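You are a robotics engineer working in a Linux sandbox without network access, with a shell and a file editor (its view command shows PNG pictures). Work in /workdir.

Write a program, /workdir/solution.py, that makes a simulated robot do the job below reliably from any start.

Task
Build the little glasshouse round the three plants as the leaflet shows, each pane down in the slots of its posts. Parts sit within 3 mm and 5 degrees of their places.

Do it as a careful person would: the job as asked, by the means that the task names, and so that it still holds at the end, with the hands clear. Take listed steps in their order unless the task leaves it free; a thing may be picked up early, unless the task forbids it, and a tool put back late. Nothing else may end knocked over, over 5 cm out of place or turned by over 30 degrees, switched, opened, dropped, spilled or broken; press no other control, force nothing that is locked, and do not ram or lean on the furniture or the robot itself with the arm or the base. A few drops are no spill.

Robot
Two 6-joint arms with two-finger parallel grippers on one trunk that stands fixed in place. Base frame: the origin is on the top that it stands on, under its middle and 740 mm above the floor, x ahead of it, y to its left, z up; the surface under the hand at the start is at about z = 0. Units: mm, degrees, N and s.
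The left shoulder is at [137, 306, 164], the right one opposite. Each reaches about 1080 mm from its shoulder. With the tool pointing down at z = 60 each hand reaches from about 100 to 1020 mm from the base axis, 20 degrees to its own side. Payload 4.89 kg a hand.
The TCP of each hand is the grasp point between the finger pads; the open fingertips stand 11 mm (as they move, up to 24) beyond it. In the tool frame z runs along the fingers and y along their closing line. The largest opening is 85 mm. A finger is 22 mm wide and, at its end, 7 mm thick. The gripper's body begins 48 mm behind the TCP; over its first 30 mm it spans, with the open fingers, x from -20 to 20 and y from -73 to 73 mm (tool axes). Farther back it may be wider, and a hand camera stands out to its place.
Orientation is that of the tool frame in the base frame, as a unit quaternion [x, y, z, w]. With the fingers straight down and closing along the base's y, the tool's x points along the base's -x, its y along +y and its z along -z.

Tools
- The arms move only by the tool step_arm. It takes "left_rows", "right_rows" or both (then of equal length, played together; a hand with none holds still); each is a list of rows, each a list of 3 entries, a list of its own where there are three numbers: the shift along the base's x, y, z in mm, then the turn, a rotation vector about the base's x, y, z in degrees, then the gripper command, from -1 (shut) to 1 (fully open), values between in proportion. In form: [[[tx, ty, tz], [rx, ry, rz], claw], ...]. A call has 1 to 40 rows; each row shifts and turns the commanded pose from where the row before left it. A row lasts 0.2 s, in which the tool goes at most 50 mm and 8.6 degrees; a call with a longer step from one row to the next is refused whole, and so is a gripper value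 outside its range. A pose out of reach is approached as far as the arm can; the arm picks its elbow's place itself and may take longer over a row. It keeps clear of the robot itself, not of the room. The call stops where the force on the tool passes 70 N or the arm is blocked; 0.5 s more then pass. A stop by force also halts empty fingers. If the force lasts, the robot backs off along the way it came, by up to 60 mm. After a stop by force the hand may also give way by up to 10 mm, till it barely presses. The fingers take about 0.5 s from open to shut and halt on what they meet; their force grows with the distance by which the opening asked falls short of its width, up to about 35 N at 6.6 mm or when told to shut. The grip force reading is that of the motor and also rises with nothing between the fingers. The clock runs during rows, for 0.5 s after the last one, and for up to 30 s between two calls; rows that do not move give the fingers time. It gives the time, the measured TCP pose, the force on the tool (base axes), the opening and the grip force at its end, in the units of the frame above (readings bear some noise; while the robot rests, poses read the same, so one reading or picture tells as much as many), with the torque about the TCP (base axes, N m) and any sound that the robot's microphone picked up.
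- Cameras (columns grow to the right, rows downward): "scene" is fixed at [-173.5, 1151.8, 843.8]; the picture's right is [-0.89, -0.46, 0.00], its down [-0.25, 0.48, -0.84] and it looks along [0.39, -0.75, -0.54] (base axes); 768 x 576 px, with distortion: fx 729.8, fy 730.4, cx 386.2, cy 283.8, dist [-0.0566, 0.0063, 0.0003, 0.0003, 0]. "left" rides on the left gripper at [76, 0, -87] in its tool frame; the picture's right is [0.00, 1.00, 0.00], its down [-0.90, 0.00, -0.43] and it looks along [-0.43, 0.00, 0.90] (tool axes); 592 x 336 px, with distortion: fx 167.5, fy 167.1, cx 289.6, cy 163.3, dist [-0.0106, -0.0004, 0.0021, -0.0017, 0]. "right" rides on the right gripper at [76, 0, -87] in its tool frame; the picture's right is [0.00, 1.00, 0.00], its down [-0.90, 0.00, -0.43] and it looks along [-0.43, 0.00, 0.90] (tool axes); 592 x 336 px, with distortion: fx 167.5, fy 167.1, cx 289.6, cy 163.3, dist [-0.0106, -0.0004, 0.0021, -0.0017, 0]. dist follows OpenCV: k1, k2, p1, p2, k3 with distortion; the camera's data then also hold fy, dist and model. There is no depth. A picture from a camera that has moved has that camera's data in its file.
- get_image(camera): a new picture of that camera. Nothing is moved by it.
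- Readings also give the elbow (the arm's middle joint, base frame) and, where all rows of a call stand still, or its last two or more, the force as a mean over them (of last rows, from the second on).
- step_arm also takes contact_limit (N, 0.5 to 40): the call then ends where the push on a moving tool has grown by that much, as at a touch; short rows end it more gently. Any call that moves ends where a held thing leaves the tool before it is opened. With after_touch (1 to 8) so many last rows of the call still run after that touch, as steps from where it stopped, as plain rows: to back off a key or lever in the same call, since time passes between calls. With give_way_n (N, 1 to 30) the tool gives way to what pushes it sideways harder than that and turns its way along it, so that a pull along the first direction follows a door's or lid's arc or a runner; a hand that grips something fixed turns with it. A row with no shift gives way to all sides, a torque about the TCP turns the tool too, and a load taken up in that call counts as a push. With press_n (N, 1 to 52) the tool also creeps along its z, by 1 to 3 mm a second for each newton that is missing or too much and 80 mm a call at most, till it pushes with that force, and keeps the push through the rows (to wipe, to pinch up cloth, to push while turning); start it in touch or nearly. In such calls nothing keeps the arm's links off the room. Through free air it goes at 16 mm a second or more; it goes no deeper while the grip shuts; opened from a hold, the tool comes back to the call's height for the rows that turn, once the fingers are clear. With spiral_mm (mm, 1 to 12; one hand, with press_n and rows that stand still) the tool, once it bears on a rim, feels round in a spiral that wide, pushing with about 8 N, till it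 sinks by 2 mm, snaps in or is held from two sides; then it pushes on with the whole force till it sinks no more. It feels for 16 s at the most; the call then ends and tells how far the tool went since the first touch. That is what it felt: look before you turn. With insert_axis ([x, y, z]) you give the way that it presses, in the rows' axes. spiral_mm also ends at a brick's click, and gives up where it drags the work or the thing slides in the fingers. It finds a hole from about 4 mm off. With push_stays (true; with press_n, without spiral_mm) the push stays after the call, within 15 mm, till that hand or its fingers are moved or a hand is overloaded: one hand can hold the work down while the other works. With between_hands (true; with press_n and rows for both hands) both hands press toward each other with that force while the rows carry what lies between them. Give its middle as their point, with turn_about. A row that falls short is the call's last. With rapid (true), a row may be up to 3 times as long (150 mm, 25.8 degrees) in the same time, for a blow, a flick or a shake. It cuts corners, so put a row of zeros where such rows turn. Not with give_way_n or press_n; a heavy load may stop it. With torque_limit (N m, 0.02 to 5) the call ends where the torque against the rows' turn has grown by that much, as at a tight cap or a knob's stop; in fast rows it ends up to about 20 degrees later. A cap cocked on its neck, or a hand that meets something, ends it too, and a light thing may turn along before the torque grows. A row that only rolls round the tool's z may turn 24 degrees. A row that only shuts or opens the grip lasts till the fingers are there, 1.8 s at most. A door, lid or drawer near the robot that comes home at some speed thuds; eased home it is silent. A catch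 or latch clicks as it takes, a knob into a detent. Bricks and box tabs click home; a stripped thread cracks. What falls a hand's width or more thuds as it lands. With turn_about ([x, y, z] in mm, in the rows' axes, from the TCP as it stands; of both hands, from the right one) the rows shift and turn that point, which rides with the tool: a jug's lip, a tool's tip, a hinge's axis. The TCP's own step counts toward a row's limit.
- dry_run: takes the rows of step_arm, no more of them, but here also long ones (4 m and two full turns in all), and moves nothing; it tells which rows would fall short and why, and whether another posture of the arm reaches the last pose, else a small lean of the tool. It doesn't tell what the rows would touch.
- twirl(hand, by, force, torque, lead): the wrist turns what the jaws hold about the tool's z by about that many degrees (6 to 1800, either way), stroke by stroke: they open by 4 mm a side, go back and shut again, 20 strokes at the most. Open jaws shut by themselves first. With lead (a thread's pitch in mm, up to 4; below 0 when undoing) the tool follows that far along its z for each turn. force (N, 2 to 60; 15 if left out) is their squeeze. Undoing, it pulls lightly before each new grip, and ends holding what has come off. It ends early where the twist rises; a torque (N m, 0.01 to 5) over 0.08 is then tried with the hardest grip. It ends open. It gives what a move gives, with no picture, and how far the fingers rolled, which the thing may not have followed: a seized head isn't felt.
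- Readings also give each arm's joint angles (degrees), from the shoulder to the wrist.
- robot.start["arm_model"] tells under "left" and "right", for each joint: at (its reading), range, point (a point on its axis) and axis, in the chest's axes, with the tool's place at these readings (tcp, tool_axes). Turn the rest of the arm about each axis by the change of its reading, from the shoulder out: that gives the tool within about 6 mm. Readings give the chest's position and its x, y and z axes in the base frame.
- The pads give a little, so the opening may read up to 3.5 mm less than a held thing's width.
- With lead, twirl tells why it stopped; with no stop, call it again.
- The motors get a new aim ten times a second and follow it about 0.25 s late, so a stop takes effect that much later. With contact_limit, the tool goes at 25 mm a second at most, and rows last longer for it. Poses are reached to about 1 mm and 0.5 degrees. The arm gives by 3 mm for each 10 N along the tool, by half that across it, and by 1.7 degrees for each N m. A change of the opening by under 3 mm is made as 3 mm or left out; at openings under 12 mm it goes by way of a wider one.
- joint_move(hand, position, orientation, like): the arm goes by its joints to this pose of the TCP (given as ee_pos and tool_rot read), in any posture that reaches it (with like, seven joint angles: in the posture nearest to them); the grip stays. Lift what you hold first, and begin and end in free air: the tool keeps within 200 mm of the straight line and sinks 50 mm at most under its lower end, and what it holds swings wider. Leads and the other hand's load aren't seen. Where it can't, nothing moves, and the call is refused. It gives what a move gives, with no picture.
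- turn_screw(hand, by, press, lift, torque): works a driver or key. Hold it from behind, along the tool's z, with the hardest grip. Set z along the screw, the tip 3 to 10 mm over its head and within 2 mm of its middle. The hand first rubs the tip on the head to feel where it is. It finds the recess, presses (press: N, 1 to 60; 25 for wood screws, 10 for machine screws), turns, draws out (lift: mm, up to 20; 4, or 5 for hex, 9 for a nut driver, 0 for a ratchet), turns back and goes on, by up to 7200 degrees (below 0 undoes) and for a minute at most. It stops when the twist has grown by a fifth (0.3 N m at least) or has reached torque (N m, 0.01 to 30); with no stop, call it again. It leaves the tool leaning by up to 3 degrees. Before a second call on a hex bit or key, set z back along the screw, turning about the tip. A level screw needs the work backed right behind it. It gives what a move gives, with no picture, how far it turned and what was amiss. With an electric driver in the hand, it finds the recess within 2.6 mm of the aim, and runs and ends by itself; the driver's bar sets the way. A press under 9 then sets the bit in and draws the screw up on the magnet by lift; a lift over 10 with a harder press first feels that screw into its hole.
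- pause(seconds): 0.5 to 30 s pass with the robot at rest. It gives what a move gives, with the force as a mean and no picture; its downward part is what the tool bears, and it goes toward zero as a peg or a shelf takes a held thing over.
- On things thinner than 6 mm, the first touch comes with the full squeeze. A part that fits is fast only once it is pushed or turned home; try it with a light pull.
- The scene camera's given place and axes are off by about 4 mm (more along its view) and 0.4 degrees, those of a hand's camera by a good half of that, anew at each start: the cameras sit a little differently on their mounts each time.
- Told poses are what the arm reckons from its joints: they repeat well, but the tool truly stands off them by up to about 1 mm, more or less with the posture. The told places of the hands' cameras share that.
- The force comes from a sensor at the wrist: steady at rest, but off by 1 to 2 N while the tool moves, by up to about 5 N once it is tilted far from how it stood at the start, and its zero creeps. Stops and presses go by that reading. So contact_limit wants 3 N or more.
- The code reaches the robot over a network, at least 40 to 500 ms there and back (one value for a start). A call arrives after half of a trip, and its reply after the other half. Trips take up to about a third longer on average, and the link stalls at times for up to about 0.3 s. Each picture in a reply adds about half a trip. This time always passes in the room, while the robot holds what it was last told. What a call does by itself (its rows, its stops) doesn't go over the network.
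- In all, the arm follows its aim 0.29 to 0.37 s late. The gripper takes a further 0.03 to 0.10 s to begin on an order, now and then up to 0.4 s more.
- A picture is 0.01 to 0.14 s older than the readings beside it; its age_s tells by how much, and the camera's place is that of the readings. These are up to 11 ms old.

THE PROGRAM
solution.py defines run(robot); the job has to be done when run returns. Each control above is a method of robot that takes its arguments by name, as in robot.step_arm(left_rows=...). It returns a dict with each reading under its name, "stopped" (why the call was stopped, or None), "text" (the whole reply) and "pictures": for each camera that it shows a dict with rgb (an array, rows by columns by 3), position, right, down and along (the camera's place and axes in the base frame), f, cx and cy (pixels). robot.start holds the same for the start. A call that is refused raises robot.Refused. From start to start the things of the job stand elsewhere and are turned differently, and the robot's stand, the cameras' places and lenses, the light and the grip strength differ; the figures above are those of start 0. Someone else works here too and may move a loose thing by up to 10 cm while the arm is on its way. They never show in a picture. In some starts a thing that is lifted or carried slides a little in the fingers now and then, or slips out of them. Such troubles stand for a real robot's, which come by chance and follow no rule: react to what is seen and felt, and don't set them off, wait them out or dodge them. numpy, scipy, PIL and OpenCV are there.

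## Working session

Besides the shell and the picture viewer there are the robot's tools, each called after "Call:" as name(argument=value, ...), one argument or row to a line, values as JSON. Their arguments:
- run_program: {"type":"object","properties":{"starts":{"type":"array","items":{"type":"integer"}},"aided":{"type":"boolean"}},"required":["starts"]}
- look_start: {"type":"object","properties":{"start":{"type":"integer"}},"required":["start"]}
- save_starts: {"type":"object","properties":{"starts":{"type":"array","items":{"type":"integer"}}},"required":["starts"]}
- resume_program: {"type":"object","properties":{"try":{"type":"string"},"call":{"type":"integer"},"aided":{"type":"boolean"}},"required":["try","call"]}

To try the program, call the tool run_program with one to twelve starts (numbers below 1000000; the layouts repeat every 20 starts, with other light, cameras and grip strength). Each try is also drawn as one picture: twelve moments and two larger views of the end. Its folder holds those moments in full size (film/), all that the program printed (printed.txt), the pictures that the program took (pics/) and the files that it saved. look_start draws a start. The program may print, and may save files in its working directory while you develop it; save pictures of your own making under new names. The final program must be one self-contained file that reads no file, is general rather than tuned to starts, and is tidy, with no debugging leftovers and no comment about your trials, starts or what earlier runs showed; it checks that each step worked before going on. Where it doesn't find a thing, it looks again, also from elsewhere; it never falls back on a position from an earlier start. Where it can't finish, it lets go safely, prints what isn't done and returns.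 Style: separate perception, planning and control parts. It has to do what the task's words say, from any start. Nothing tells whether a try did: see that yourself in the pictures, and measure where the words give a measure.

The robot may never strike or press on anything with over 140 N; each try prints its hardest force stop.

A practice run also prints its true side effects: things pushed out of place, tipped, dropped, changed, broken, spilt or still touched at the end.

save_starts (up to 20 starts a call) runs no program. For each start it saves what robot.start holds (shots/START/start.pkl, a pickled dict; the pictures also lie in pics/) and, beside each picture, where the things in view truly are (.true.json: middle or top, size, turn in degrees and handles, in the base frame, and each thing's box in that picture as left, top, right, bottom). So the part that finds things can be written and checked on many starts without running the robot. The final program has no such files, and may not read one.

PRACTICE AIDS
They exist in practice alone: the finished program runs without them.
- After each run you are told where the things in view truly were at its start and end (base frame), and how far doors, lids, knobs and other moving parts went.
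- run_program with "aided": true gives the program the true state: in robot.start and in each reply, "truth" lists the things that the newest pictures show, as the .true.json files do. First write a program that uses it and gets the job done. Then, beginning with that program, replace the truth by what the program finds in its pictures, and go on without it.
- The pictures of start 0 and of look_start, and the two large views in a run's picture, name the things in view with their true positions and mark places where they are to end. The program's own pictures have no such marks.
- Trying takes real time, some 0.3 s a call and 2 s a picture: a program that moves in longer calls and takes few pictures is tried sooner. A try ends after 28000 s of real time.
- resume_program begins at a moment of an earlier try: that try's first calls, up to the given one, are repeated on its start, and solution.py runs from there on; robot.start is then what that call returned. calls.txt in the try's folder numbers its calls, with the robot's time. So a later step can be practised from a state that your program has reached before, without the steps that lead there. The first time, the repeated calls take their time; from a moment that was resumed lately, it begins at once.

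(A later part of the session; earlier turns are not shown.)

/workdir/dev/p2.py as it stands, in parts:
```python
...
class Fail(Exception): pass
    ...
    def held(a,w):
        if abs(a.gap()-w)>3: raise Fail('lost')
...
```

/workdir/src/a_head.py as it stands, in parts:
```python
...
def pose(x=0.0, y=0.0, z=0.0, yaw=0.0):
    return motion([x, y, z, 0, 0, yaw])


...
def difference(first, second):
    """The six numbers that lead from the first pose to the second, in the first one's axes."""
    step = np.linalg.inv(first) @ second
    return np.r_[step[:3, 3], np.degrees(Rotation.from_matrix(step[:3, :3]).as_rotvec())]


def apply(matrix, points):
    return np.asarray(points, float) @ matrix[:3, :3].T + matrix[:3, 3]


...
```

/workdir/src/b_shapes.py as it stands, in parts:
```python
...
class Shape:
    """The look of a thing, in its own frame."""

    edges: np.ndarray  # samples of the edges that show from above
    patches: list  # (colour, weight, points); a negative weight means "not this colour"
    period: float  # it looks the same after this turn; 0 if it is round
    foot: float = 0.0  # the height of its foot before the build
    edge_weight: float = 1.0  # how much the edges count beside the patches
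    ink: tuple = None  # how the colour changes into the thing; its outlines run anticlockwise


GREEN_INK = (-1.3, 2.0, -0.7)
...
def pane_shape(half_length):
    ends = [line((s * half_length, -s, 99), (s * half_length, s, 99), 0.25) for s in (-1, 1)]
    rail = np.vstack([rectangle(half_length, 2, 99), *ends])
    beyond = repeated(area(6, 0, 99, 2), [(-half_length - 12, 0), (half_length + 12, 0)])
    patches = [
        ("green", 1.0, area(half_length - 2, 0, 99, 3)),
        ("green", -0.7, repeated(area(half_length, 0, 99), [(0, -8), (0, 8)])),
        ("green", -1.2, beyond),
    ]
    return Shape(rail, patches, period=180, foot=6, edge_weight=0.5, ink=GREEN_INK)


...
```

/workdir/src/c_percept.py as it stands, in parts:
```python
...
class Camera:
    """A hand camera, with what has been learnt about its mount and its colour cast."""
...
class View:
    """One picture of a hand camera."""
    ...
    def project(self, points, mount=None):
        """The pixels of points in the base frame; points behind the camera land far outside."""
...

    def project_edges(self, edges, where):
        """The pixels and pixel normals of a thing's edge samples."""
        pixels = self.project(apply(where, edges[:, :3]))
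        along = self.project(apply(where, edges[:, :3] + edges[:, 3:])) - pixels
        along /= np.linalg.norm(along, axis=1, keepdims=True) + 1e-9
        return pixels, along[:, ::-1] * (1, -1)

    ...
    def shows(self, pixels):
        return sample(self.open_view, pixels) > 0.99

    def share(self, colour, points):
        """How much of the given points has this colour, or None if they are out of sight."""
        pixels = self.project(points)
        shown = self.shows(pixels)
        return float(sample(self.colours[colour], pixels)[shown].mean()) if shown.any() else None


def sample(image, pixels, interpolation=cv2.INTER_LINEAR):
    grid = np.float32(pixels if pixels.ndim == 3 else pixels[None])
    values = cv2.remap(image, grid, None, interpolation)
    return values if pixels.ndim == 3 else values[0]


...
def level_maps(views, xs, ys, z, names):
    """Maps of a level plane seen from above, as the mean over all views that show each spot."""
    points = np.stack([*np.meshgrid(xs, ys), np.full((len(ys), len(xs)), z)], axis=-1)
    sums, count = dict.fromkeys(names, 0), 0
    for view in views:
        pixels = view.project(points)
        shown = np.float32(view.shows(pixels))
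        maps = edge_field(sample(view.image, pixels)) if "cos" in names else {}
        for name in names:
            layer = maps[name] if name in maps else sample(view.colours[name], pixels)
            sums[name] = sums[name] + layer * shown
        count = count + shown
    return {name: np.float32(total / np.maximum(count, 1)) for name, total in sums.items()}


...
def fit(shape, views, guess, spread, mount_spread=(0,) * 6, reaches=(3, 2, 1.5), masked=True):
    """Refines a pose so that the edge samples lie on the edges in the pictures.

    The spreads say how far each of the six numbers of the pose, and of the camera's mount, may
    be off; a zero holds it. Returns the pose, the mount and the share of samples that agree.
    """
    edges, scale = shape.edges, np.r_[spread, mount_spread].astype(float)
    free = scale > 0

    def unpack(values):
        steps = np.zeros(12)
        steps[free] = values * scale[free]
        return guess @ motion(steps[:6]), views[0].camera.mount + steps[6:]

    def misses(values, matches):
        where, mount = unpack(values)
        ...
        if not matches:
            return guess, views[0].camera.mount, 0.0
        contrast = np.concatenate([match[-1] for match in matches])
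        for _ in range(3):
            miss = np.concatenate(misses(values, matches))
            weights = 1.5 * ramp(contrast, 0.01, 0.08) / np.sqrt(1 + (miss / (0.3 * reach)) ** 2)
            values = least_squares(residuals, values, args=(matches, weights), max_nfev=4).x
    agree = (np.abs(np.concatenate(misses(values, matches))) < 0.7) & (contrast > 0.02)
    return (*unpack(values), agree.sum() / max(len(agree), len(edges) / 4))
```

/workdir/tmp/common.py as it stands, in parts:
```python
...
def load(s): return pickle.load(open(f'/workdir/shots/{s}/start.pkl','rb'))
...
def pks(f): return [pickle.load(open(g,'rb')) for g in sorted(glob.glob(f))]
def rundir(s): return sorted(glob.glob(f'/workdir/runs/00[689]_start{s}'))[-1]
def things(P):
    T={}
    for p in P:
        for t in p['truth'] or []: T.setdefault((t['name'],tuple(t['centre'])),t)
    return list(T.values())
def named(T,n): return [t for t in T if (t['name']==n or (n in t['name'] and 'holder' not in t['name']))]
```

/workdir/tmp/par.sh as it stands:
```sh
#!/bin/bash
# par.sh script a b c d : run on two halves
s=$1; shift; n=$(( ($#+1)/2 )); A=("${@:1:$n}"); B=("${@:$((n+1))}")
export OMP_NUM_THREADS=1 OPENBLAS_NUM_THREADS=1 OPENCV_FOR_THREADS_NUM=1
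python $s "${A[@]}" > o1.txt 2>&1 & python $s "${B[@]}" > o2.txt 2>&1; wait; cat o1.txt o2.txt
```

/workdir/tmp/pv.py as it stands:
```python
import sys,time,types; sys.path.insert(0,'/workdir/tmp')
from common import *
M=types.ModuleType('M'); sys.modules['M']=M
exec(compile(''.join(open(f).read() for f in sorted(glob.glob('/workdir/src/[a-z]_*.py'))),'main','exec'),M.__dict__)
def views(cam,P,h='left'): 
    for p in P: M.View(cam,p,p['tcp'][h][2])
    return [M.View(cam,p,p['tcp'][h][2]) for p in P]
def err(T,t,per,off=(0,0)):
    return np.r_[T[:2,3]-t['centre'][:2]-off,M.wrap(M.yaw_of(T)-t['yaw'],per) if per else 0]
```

View /workdir/tmp/m.png

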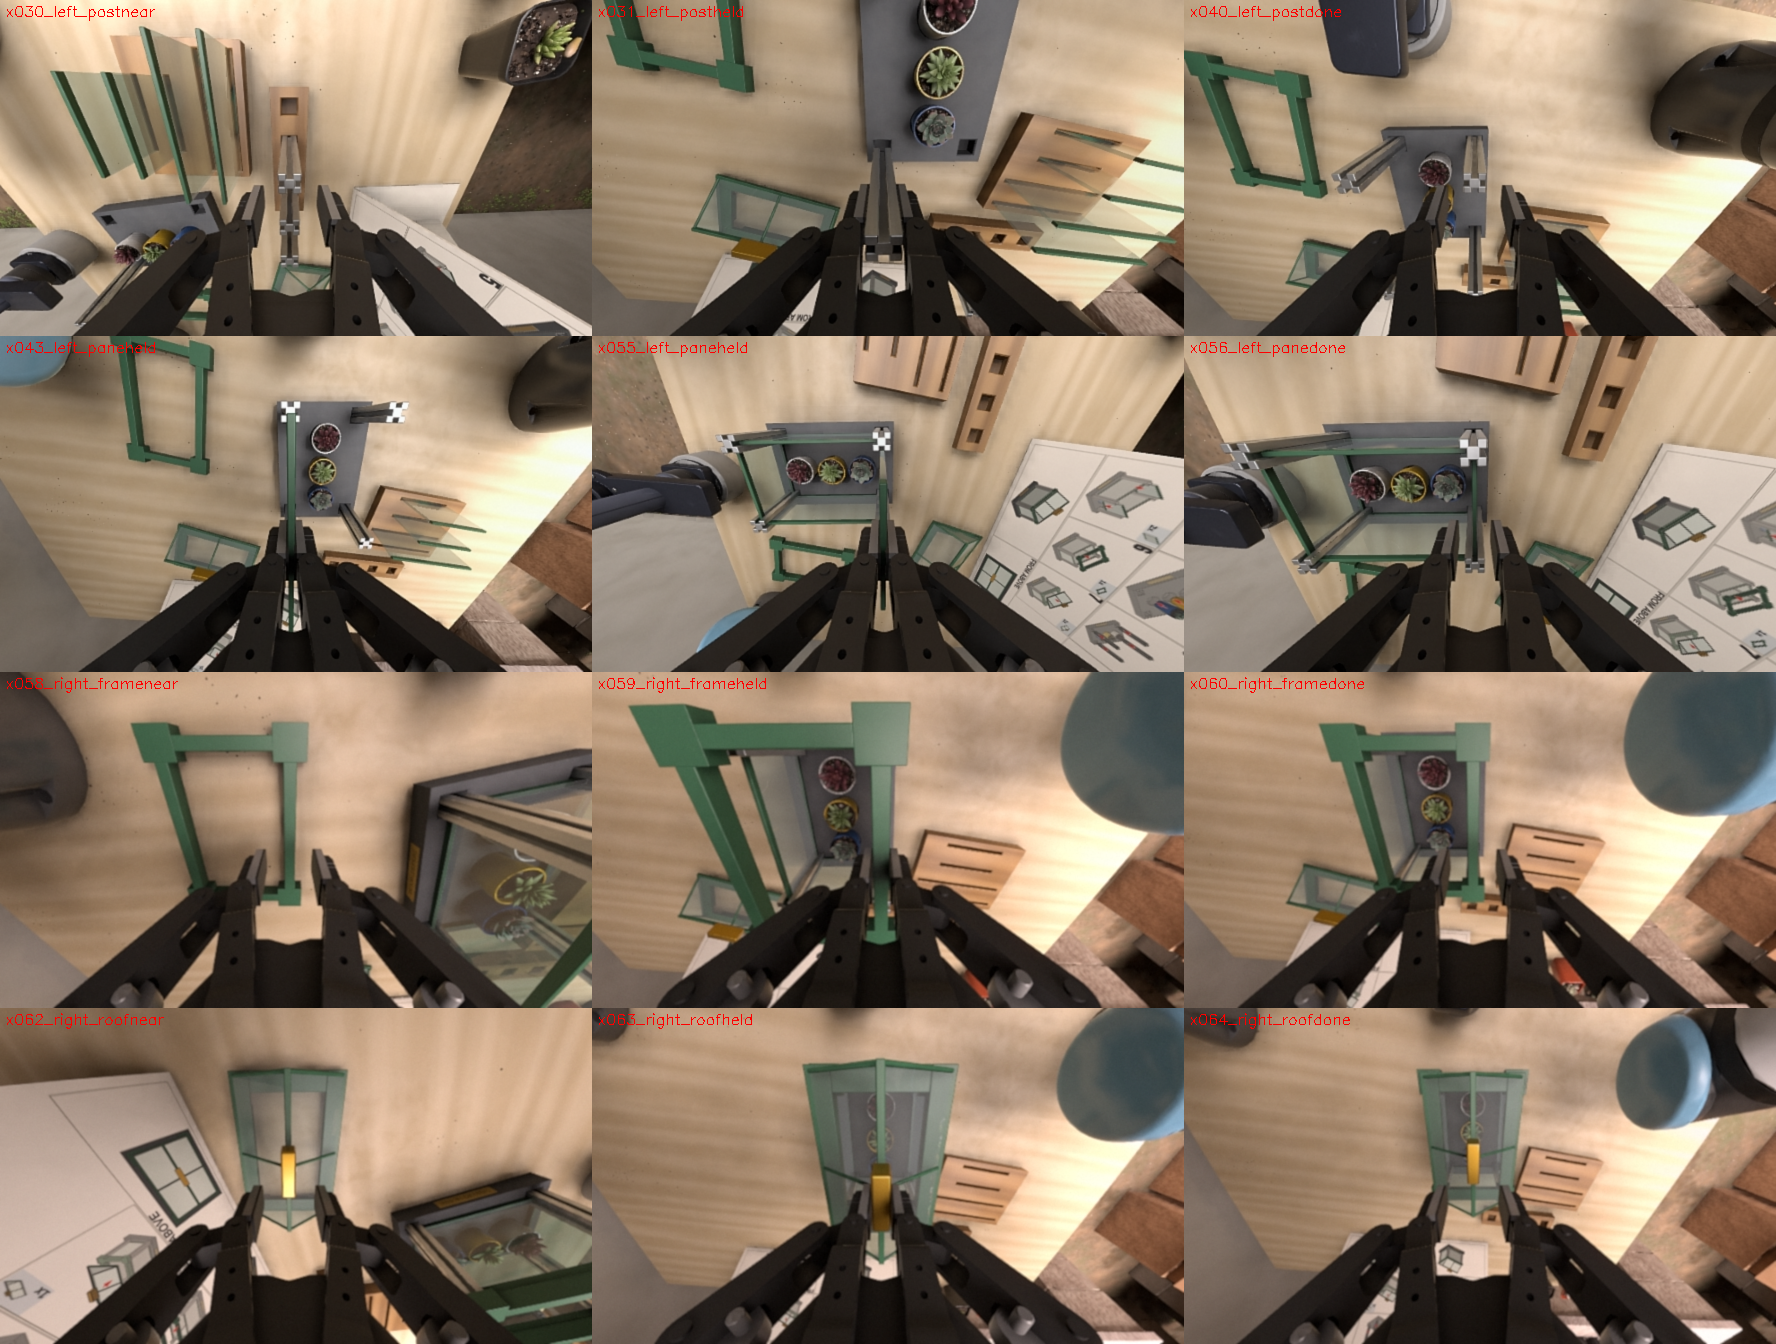

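```bash
cd /workdir && python - <<'E'
import re
p='src/b_shapes.py'; s=open(p).read()
s=s.replace('''    ink: tuple = None  # how the colour changes into the thing; its outlines run anticlockwise
''','''    ink: tuple = None  # how the colour changes into the thing; its outlines run anticlockwise
    depth: float = 0.0  # how far that colour reaches down its sides
''')
s=s.replace("return Shape(rail, patches, period=180, foot=6, edge_weight=0.5, ink=GREEN_INK)","return Shape(rail, patches, period=180, foot=6, edge_weight=0.5, ink=GREEN_INK, depth=5.5)")
open(p,'w').write(s)
p='src/c_percept.py'; s=open(p).read()
s=s.replace('''    def project_edges(self, edges, where):''','''    def silhouette(self, shape, where):
        """A shape's edge samples, moved down to the lower edge of the sides that face the camera."""
        edges = shape.edges.copy()
        to_camera = apply(np.linalg.inv(where), self.position) - edges[:, :3]
        edges[np.cross(to_camera, edges[:, 3:])[:, 2] > 0, 2] -= shape.depth
        return edges

    def project_edges(self, edges, where):''')
s=s.replace('''    edges, scale = shape.edges, np.r_[spread, mount_spread].astype(float)
''','''    scale = np.r_[spread, mount_spread].astype(float)
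''')
s=s.replace('''        for view in views:
            _, normals = view.project_edges(edges, where)''','''        for view in views:
            edges = view.silhouette(shape, where)
            _, normals = view.project_edges(edges, where)''')
s=s.replace("len(edges) / 4))","len(shape.edges) / 4))")
open(p,'w').write(s)
E
cat > tmp/t3.py <<'E'
from pv import *
C=pickle.load(open('/workdir/tmp/cal.pkl','rb'))
K={'pot':[('houseleek',M.WHITE_POT),('spiky',M.YELLOW_POT),('small red',M.BLUE_POT)],'post':[('corner post',M.POST)]*4,'pane':[('long pane',M.LONG_PANE)]*2+[('short pane',M.SHORT_PANE)]*2,'frame':[('eaves',M.FRAME)],'roof':[('roof',M.ROOF)]}
GZ={'pot':42,'post':101,'pane':91,'frame':26.5,'roof':85}
SP={'pot':(1,.5,5,0,0,0),'post':(.5,.5,5,0,0,0),'pane':(2,.5,.5,0,0,.5),'frame':(2,1,5,5,3,1),'roof':(2,1,5,3,3,1)}
for s in map(int,sys.argv[1:]):
  d=rundir(s); cams={}; offs={}
  for h in('left','right'):
    cam=cams[h]=M.Camera(); P=pks(d+f'/*{h}_survey.pkl')+pks(d+f'/*{h}_cal.pkl'); views(cam,P,h); cam.mount=C[s,h][3:]
    offs[h]=C[s,h][:2]-named(things(P),'plinth')[0]['centre'][:2]
  for k,L in K.items():
    out=[]
    for f,(n,sh) in zip(sorted(glob.glob(d+f'/x*_{k}held.pkl')),L):
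        p=pickle.load(open(f,'rb')); h=f.split('_')[-2]; v=M.View(cams[h],p,p['tcp'][h][2]); tcp=p['tcp'][h][0]
        H=np.eye(4); H[:3,:3]=p['tcp'][h][1]@np.diag([-1,1,-1]); H[:3,3]=tcp
        t=min(named(p['truth'],n),key=lambda t:np.hypot(*(t['centre'][:2]-tcp[:2])))
        tr=M.apply(np.linalg.inv(H),[*(t['centre'][:2]+offs[h]),t['foot_top_z'][0]])
        g=M.pose(0,55*np.sign(tr[1]) if k=='frame' else 0,-GZ[k])
        R=[M.fit(sh,[v],H@g@M.pose(z=-dz),SP[k],masked=k!='post',reaches=(5,3,2,1.5) if k in('frame','roof','pane') else (3,2,1.5)) for dz in((0,4,8,12) if k!='pane' else (0,))]
        w,_,ag=max(R,key=lambda r:r[2]); e=M.difference(H@g,w)
        out.append('a%.2f est %s true %s t%s'%(ag,np.round(e,1),np.round(tr-g[:3,3],1),t['tilt']))
    for o in out: print(s,k,o)
E
cd tmp && ./par.sh t3.py 0 1 4 7 | cut -c1-130
```

```text
0 pot a0.33 est [ 0.3  0.6 -1.6  0.  -0.   0. ] true [-1.   1.1 -0.7] t0
0 pot a0.33 est [-0.   0.4 -2.3 -0.   0.   0. ] true [-1.7  1.  -0.2] t0
0 pot a0.33 est [ 0.1  0.6 -1.5  0.   0.   0. ] true [-1.4  0.7  0. ] t0
0 post a0.46 est [ 0.   1.2 -0.7  0.  -0.  -0. ] true [-0.3  1.  -0.3] t1
0 post a0.44 est [-0.1  1.1 -2.2  0.  -0.  -0. ] true [-1.   0.7  0.2] t0
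0 post a0.65 est [ 0.3  1.1 -0.4 -0.   0.   0. ] true [-0.8  1.4  0.3] t0
0 post a0.67 est [ 0.3  0.7 -1.6  0.  -0.   0. ] true [-1.1  0.8 -0.4] t0
0 pane a0.97 est [-0.7  0.9 -0.1 -0.  -0.  -0.6] true [-1.   0.9 -0.8] t1
0 pane a0.94 est [-1.1  1.2 -0.   0.  -0.  -0.6] true [-0.8  0.6 -0.4] t0
0 pane a0.90 est [ 1.4  0.9  0.  -0.  -0.  -0.6] true [ 1.   1.7 -0.2] t0
0 pane a0.95 est [ 1.9  1.2  0.  -0.  -0.  -0.8] true [ 0.9  1.4 -0.3] t0
0 frame a0.42 est [  1.2   0.3 -12.6   5.3   1.6  -0.3] true [  3.5  -0.9 -21.7] t10
1 pot a0.59 est [ 0.1 -0.5 -1.2 -0.  -0.  -0. ] true [-0.5 -1.   0.8] t0
1 pot a0.53 est [-0.1 -0.3  0.3 -0.   0.  -0. ] true [ 0.2 -0.4  0.1] t1
1 pot a0.47 est [-0.1 -0.3 -1.3  0.  -0.  -0. ] true [ 0.1 -0.6 -0.1] t0
1 post a0.67 est [-0.2 -0.3 -0.7  0.  -0.  -0. ] true [-0.2 -0.6 -0.2] t0
1 post a0.69 est [-0.1 -0.4 -1.1 -0.   0.  -0. ] true [-1.2 -0.5  0. ] t0
1 post a0.65 est [-0.1 -0.7 -0.4 -0.   0.  -0. ] true [-0.7 -0.9  0.3] t0
1 post a0.69 est [-0.1 -0.4 -1.3  0.  -0.  -0. ] true [-0.9  0.2 -0.6] t0
1 pane a0.94 est [-1.6 -0.5 -0.1  0.   0.   0.3] true [-1.2 -0.4 -0.4] t0
1 pane a0.91 est [-1.3 -0.6 -0.1 -0.  -0.   0.3] true [-0.1  0.2 -0.5] t0
1 pane a0.89 est [-1.   0.4 -0.1 -0.   0.  -0.3] true [-0.   0.3 -0.9] t1
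1 pane a1.00 est [-1.3  0.8 -0.  -0.  -0.  -0.5] true [0.  0.9 0.8] t0
4 pot a0.53 est [-0.8 -0.7  1.3 -0.   0.  -0. ] true [-0.7 -0.9 -0. ] t0
4 pot a0.40 est [ 0.1 -0.7  0.7  0.  -0.   0. ] true [ 0.8 -1.5 -0.4] t0
4 pot a0.37 est [ 0.1 -0.6  3.  -0.  -0.   0. ] true [ 1.4 -0.9  0.9] t0
4 post a0.75 est [ 0.1 -1.2  0.7  0.   0.   0. ] true [ 0.4 -1.4  0. ] t0
4 post a0.75 est [ 0.  -1.2  0.2 -0.   0.  -0. ] true [ 0.2 -1.5  0.2] t0
4 post a0.38 est [ 0.1 -0.   0.8 -0.  -0.  -0. ] true [ 1.  -1.5 -0.4] t1
4 post a0.62 est [ 0.2 -1.  -1.5 -0.   0.   0. ] true [ 1.2 -0.6 -3.1] t0
4 pane a1.00 est [ 0.3 -0.9 -0.1 -0.  -0.   0.2] true [-0.7 -1.4 -0.2] t0
4 pane a1.00 est [ 1.6 -1.  -0.1 -0.   0.   0.3] true [ 1.2 -1.  -0.7] t0
4 pane a0.95 est [-0.9 -0.5 -0.1 -0.  -0.   0.3] true [-0.9 -0.8 -0.1] t0
4 pane a1.00 est [-1.2 -0.5 -0.1 -0.  -0.   0.3] true [-1.6 -1.   0.6] t0
4 frame a0.85 est [-0.5  1.3 -4.   0.9 -0.6  0.3] true [-0.7  0.8 -5.5] t1
4 roof a0.79 est [-2.6  1.5 -8.2 -0.4  0.1  0.3] true [ -0.7   1.4 -10.4] t1
7 pot a0.53 est [-0.2 -0.2  2.8 -0.  -0.   0. ] true [ 0.8 -0.6  0. ] t1
7 pot a0.61 est [ 0.1 -0.   2.4 -0.  -0.  -0. ] true [ 1.7 -0.2  0. ] t0
7 pot a0.63 est [-0.1  0.1  0.1 -0.   0.   0. ] true [ 0.6  0.  -1. ] t0
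7 post a0.71 est [-0.  -0.2  0.5 -0.   0.  -0. ] true [ 0.2 -0.7  0.3] t1
7 post a0.79 est [ 0.1 -0.   0.5  0.   0.  -0. ] true [ 0.8 -0.7 -0.7] t0
7 post a0.75 est [ 0.  -0.3  1.5  0.  -0.   0. ] true [ 0.9 -0.4  0.1] t0
7 post a0.65 est [ 0.1  0.1  0.8  0.  -0.  -0. ] true [ 0.8 -0.5 -0.4] t0
7 pane a1.00 est [ 0.4 -0.1 -0.1 -0.   0.   0.1] true [ 0.4 -0.4  0.1] t0
7 pane a1.00 est [ 0.6 -0.2 -0.1 -0.   0.   0.2] true [ 0.4 -0.1  0.3] t0
7 pane a0.94 est [-0.7  0.6 -0.  -0.  -0.  -0.4] true [-0.4  0.5  0. ] t0
7 pane a0.89 est [-0.3  0.5 -0.   0.   0.  -0.4] true [0.  1.4 0.2] t0
7 frame a0.78 est [ 2.   1.1  0.  -0.3  0.  -0. ] true [ 1.8  0.5 -0.6] t0
7 roof a0.79 est [-0.2  0.9  1.4 -0.2  0.2  0.1] true [ 0.2 -0.3  0.2] t0
```

```bash
cd /workdir/tmp && cat > t4.py <<'E'
from pv import *
C=pickle.load(open('/workdir/tmp/cal.pkl','rb'))
for s in map(int,sys.argv[1:]):
    d=rundir(s); P=pks(d+'/*survey.pkl')+pks(d+'/*cal*.pkl'); cam=M.Camera(); cam.mount=C[s,'left'][3:]; V=views(cam,P)
    q=C[s,'left'][:3]; out=[]
    for turn in(0,180):
        W=M.pose(q[0],q[1],0,q[2]+turn); pts=M.apply(W,M.NAMEPLATE); o=[]
        for v in V:
            e=M.apply(np.linalg.inv(W),v.position)-[0,-75,12]; size=-e[1]/(e@e)*167*16
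            if size>1.5:
                px=v.project(pts); sh=v.shows(px)
                if sh.mean()>.5:
                    r,g,b=np.log(M.sample(v.image,px)[sh].mean(0)); o.append('%.0fpx y%.2f w%.2f'%(size,v.share('yellow',pts),r-b))
        out.append(', '.join(o))
    print(s,' | '.join(out))
E
./par.sh t4.py $(seq 20 39)
```

```text
20 4px y0.35 w0.45 | 4px y0.00 w-0.19
21 4px y0.56 w0.48 | 4px y0.00 w-0.14
22 4px y0.67 w0.53 | 4px y0.00 w-0.05
23 4px y0.64 w0.50 | 4px y0.00 w-0.25
24 4px y0.20 w0.39 | 2px y0.00 w-0.07, 4px y0.00 w-0.04
25 2px y0.08 w0.33, 3px y1.00 w0.85 | 4px y0.00 w-0.33
26 4px y0.61 w0.49 | 4px y0.00 w-0.16
27 2px y0.37 w0.45, 4px y1.00 w0.70 | 2px y0.00 w-0.24, 4px y0.00 w-0.26
28 4px y0.17 w0.40 | 4px y0.00 w-0.00
29 4px y0.53 w0.48 | 2px y0.00 w-0.14, 4px y0.00 w-0.17
30 3px y0.10 w0.34, 4px y0.44 w0.45 | 2px y0.00 w-0.00, 4px y0.00 w-0.06
31 4px y0.57 w0.51 | 4px y0.00 w-0.04
32 3px y0.37 w0.43, 4px y0.84 w0.57 | 2px y0.00 w0.00, 4px y0.00 w0.14
33 4px y0.83 w0.58 | 4px y0.00 w-0.24
34 4px y0.65 w0.51 | 4px y0.00 w-0.24
35 3px y1.00 w0.82 | 4px y0.00 w-0.25
36 4px y0.86 w0.61 | 4px y0.00 w-0.29
37 4px y0.77 w0.54 | 4px y0.00 w-0.24
38 4px y0.97 w0.72 | 3px y0.00 w-0.21, 3px y0.00 w-0.21, 4px y0.00 w-0.18
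39 4px y0.36 w0.43 | 4px y0.00 w-0.22
```

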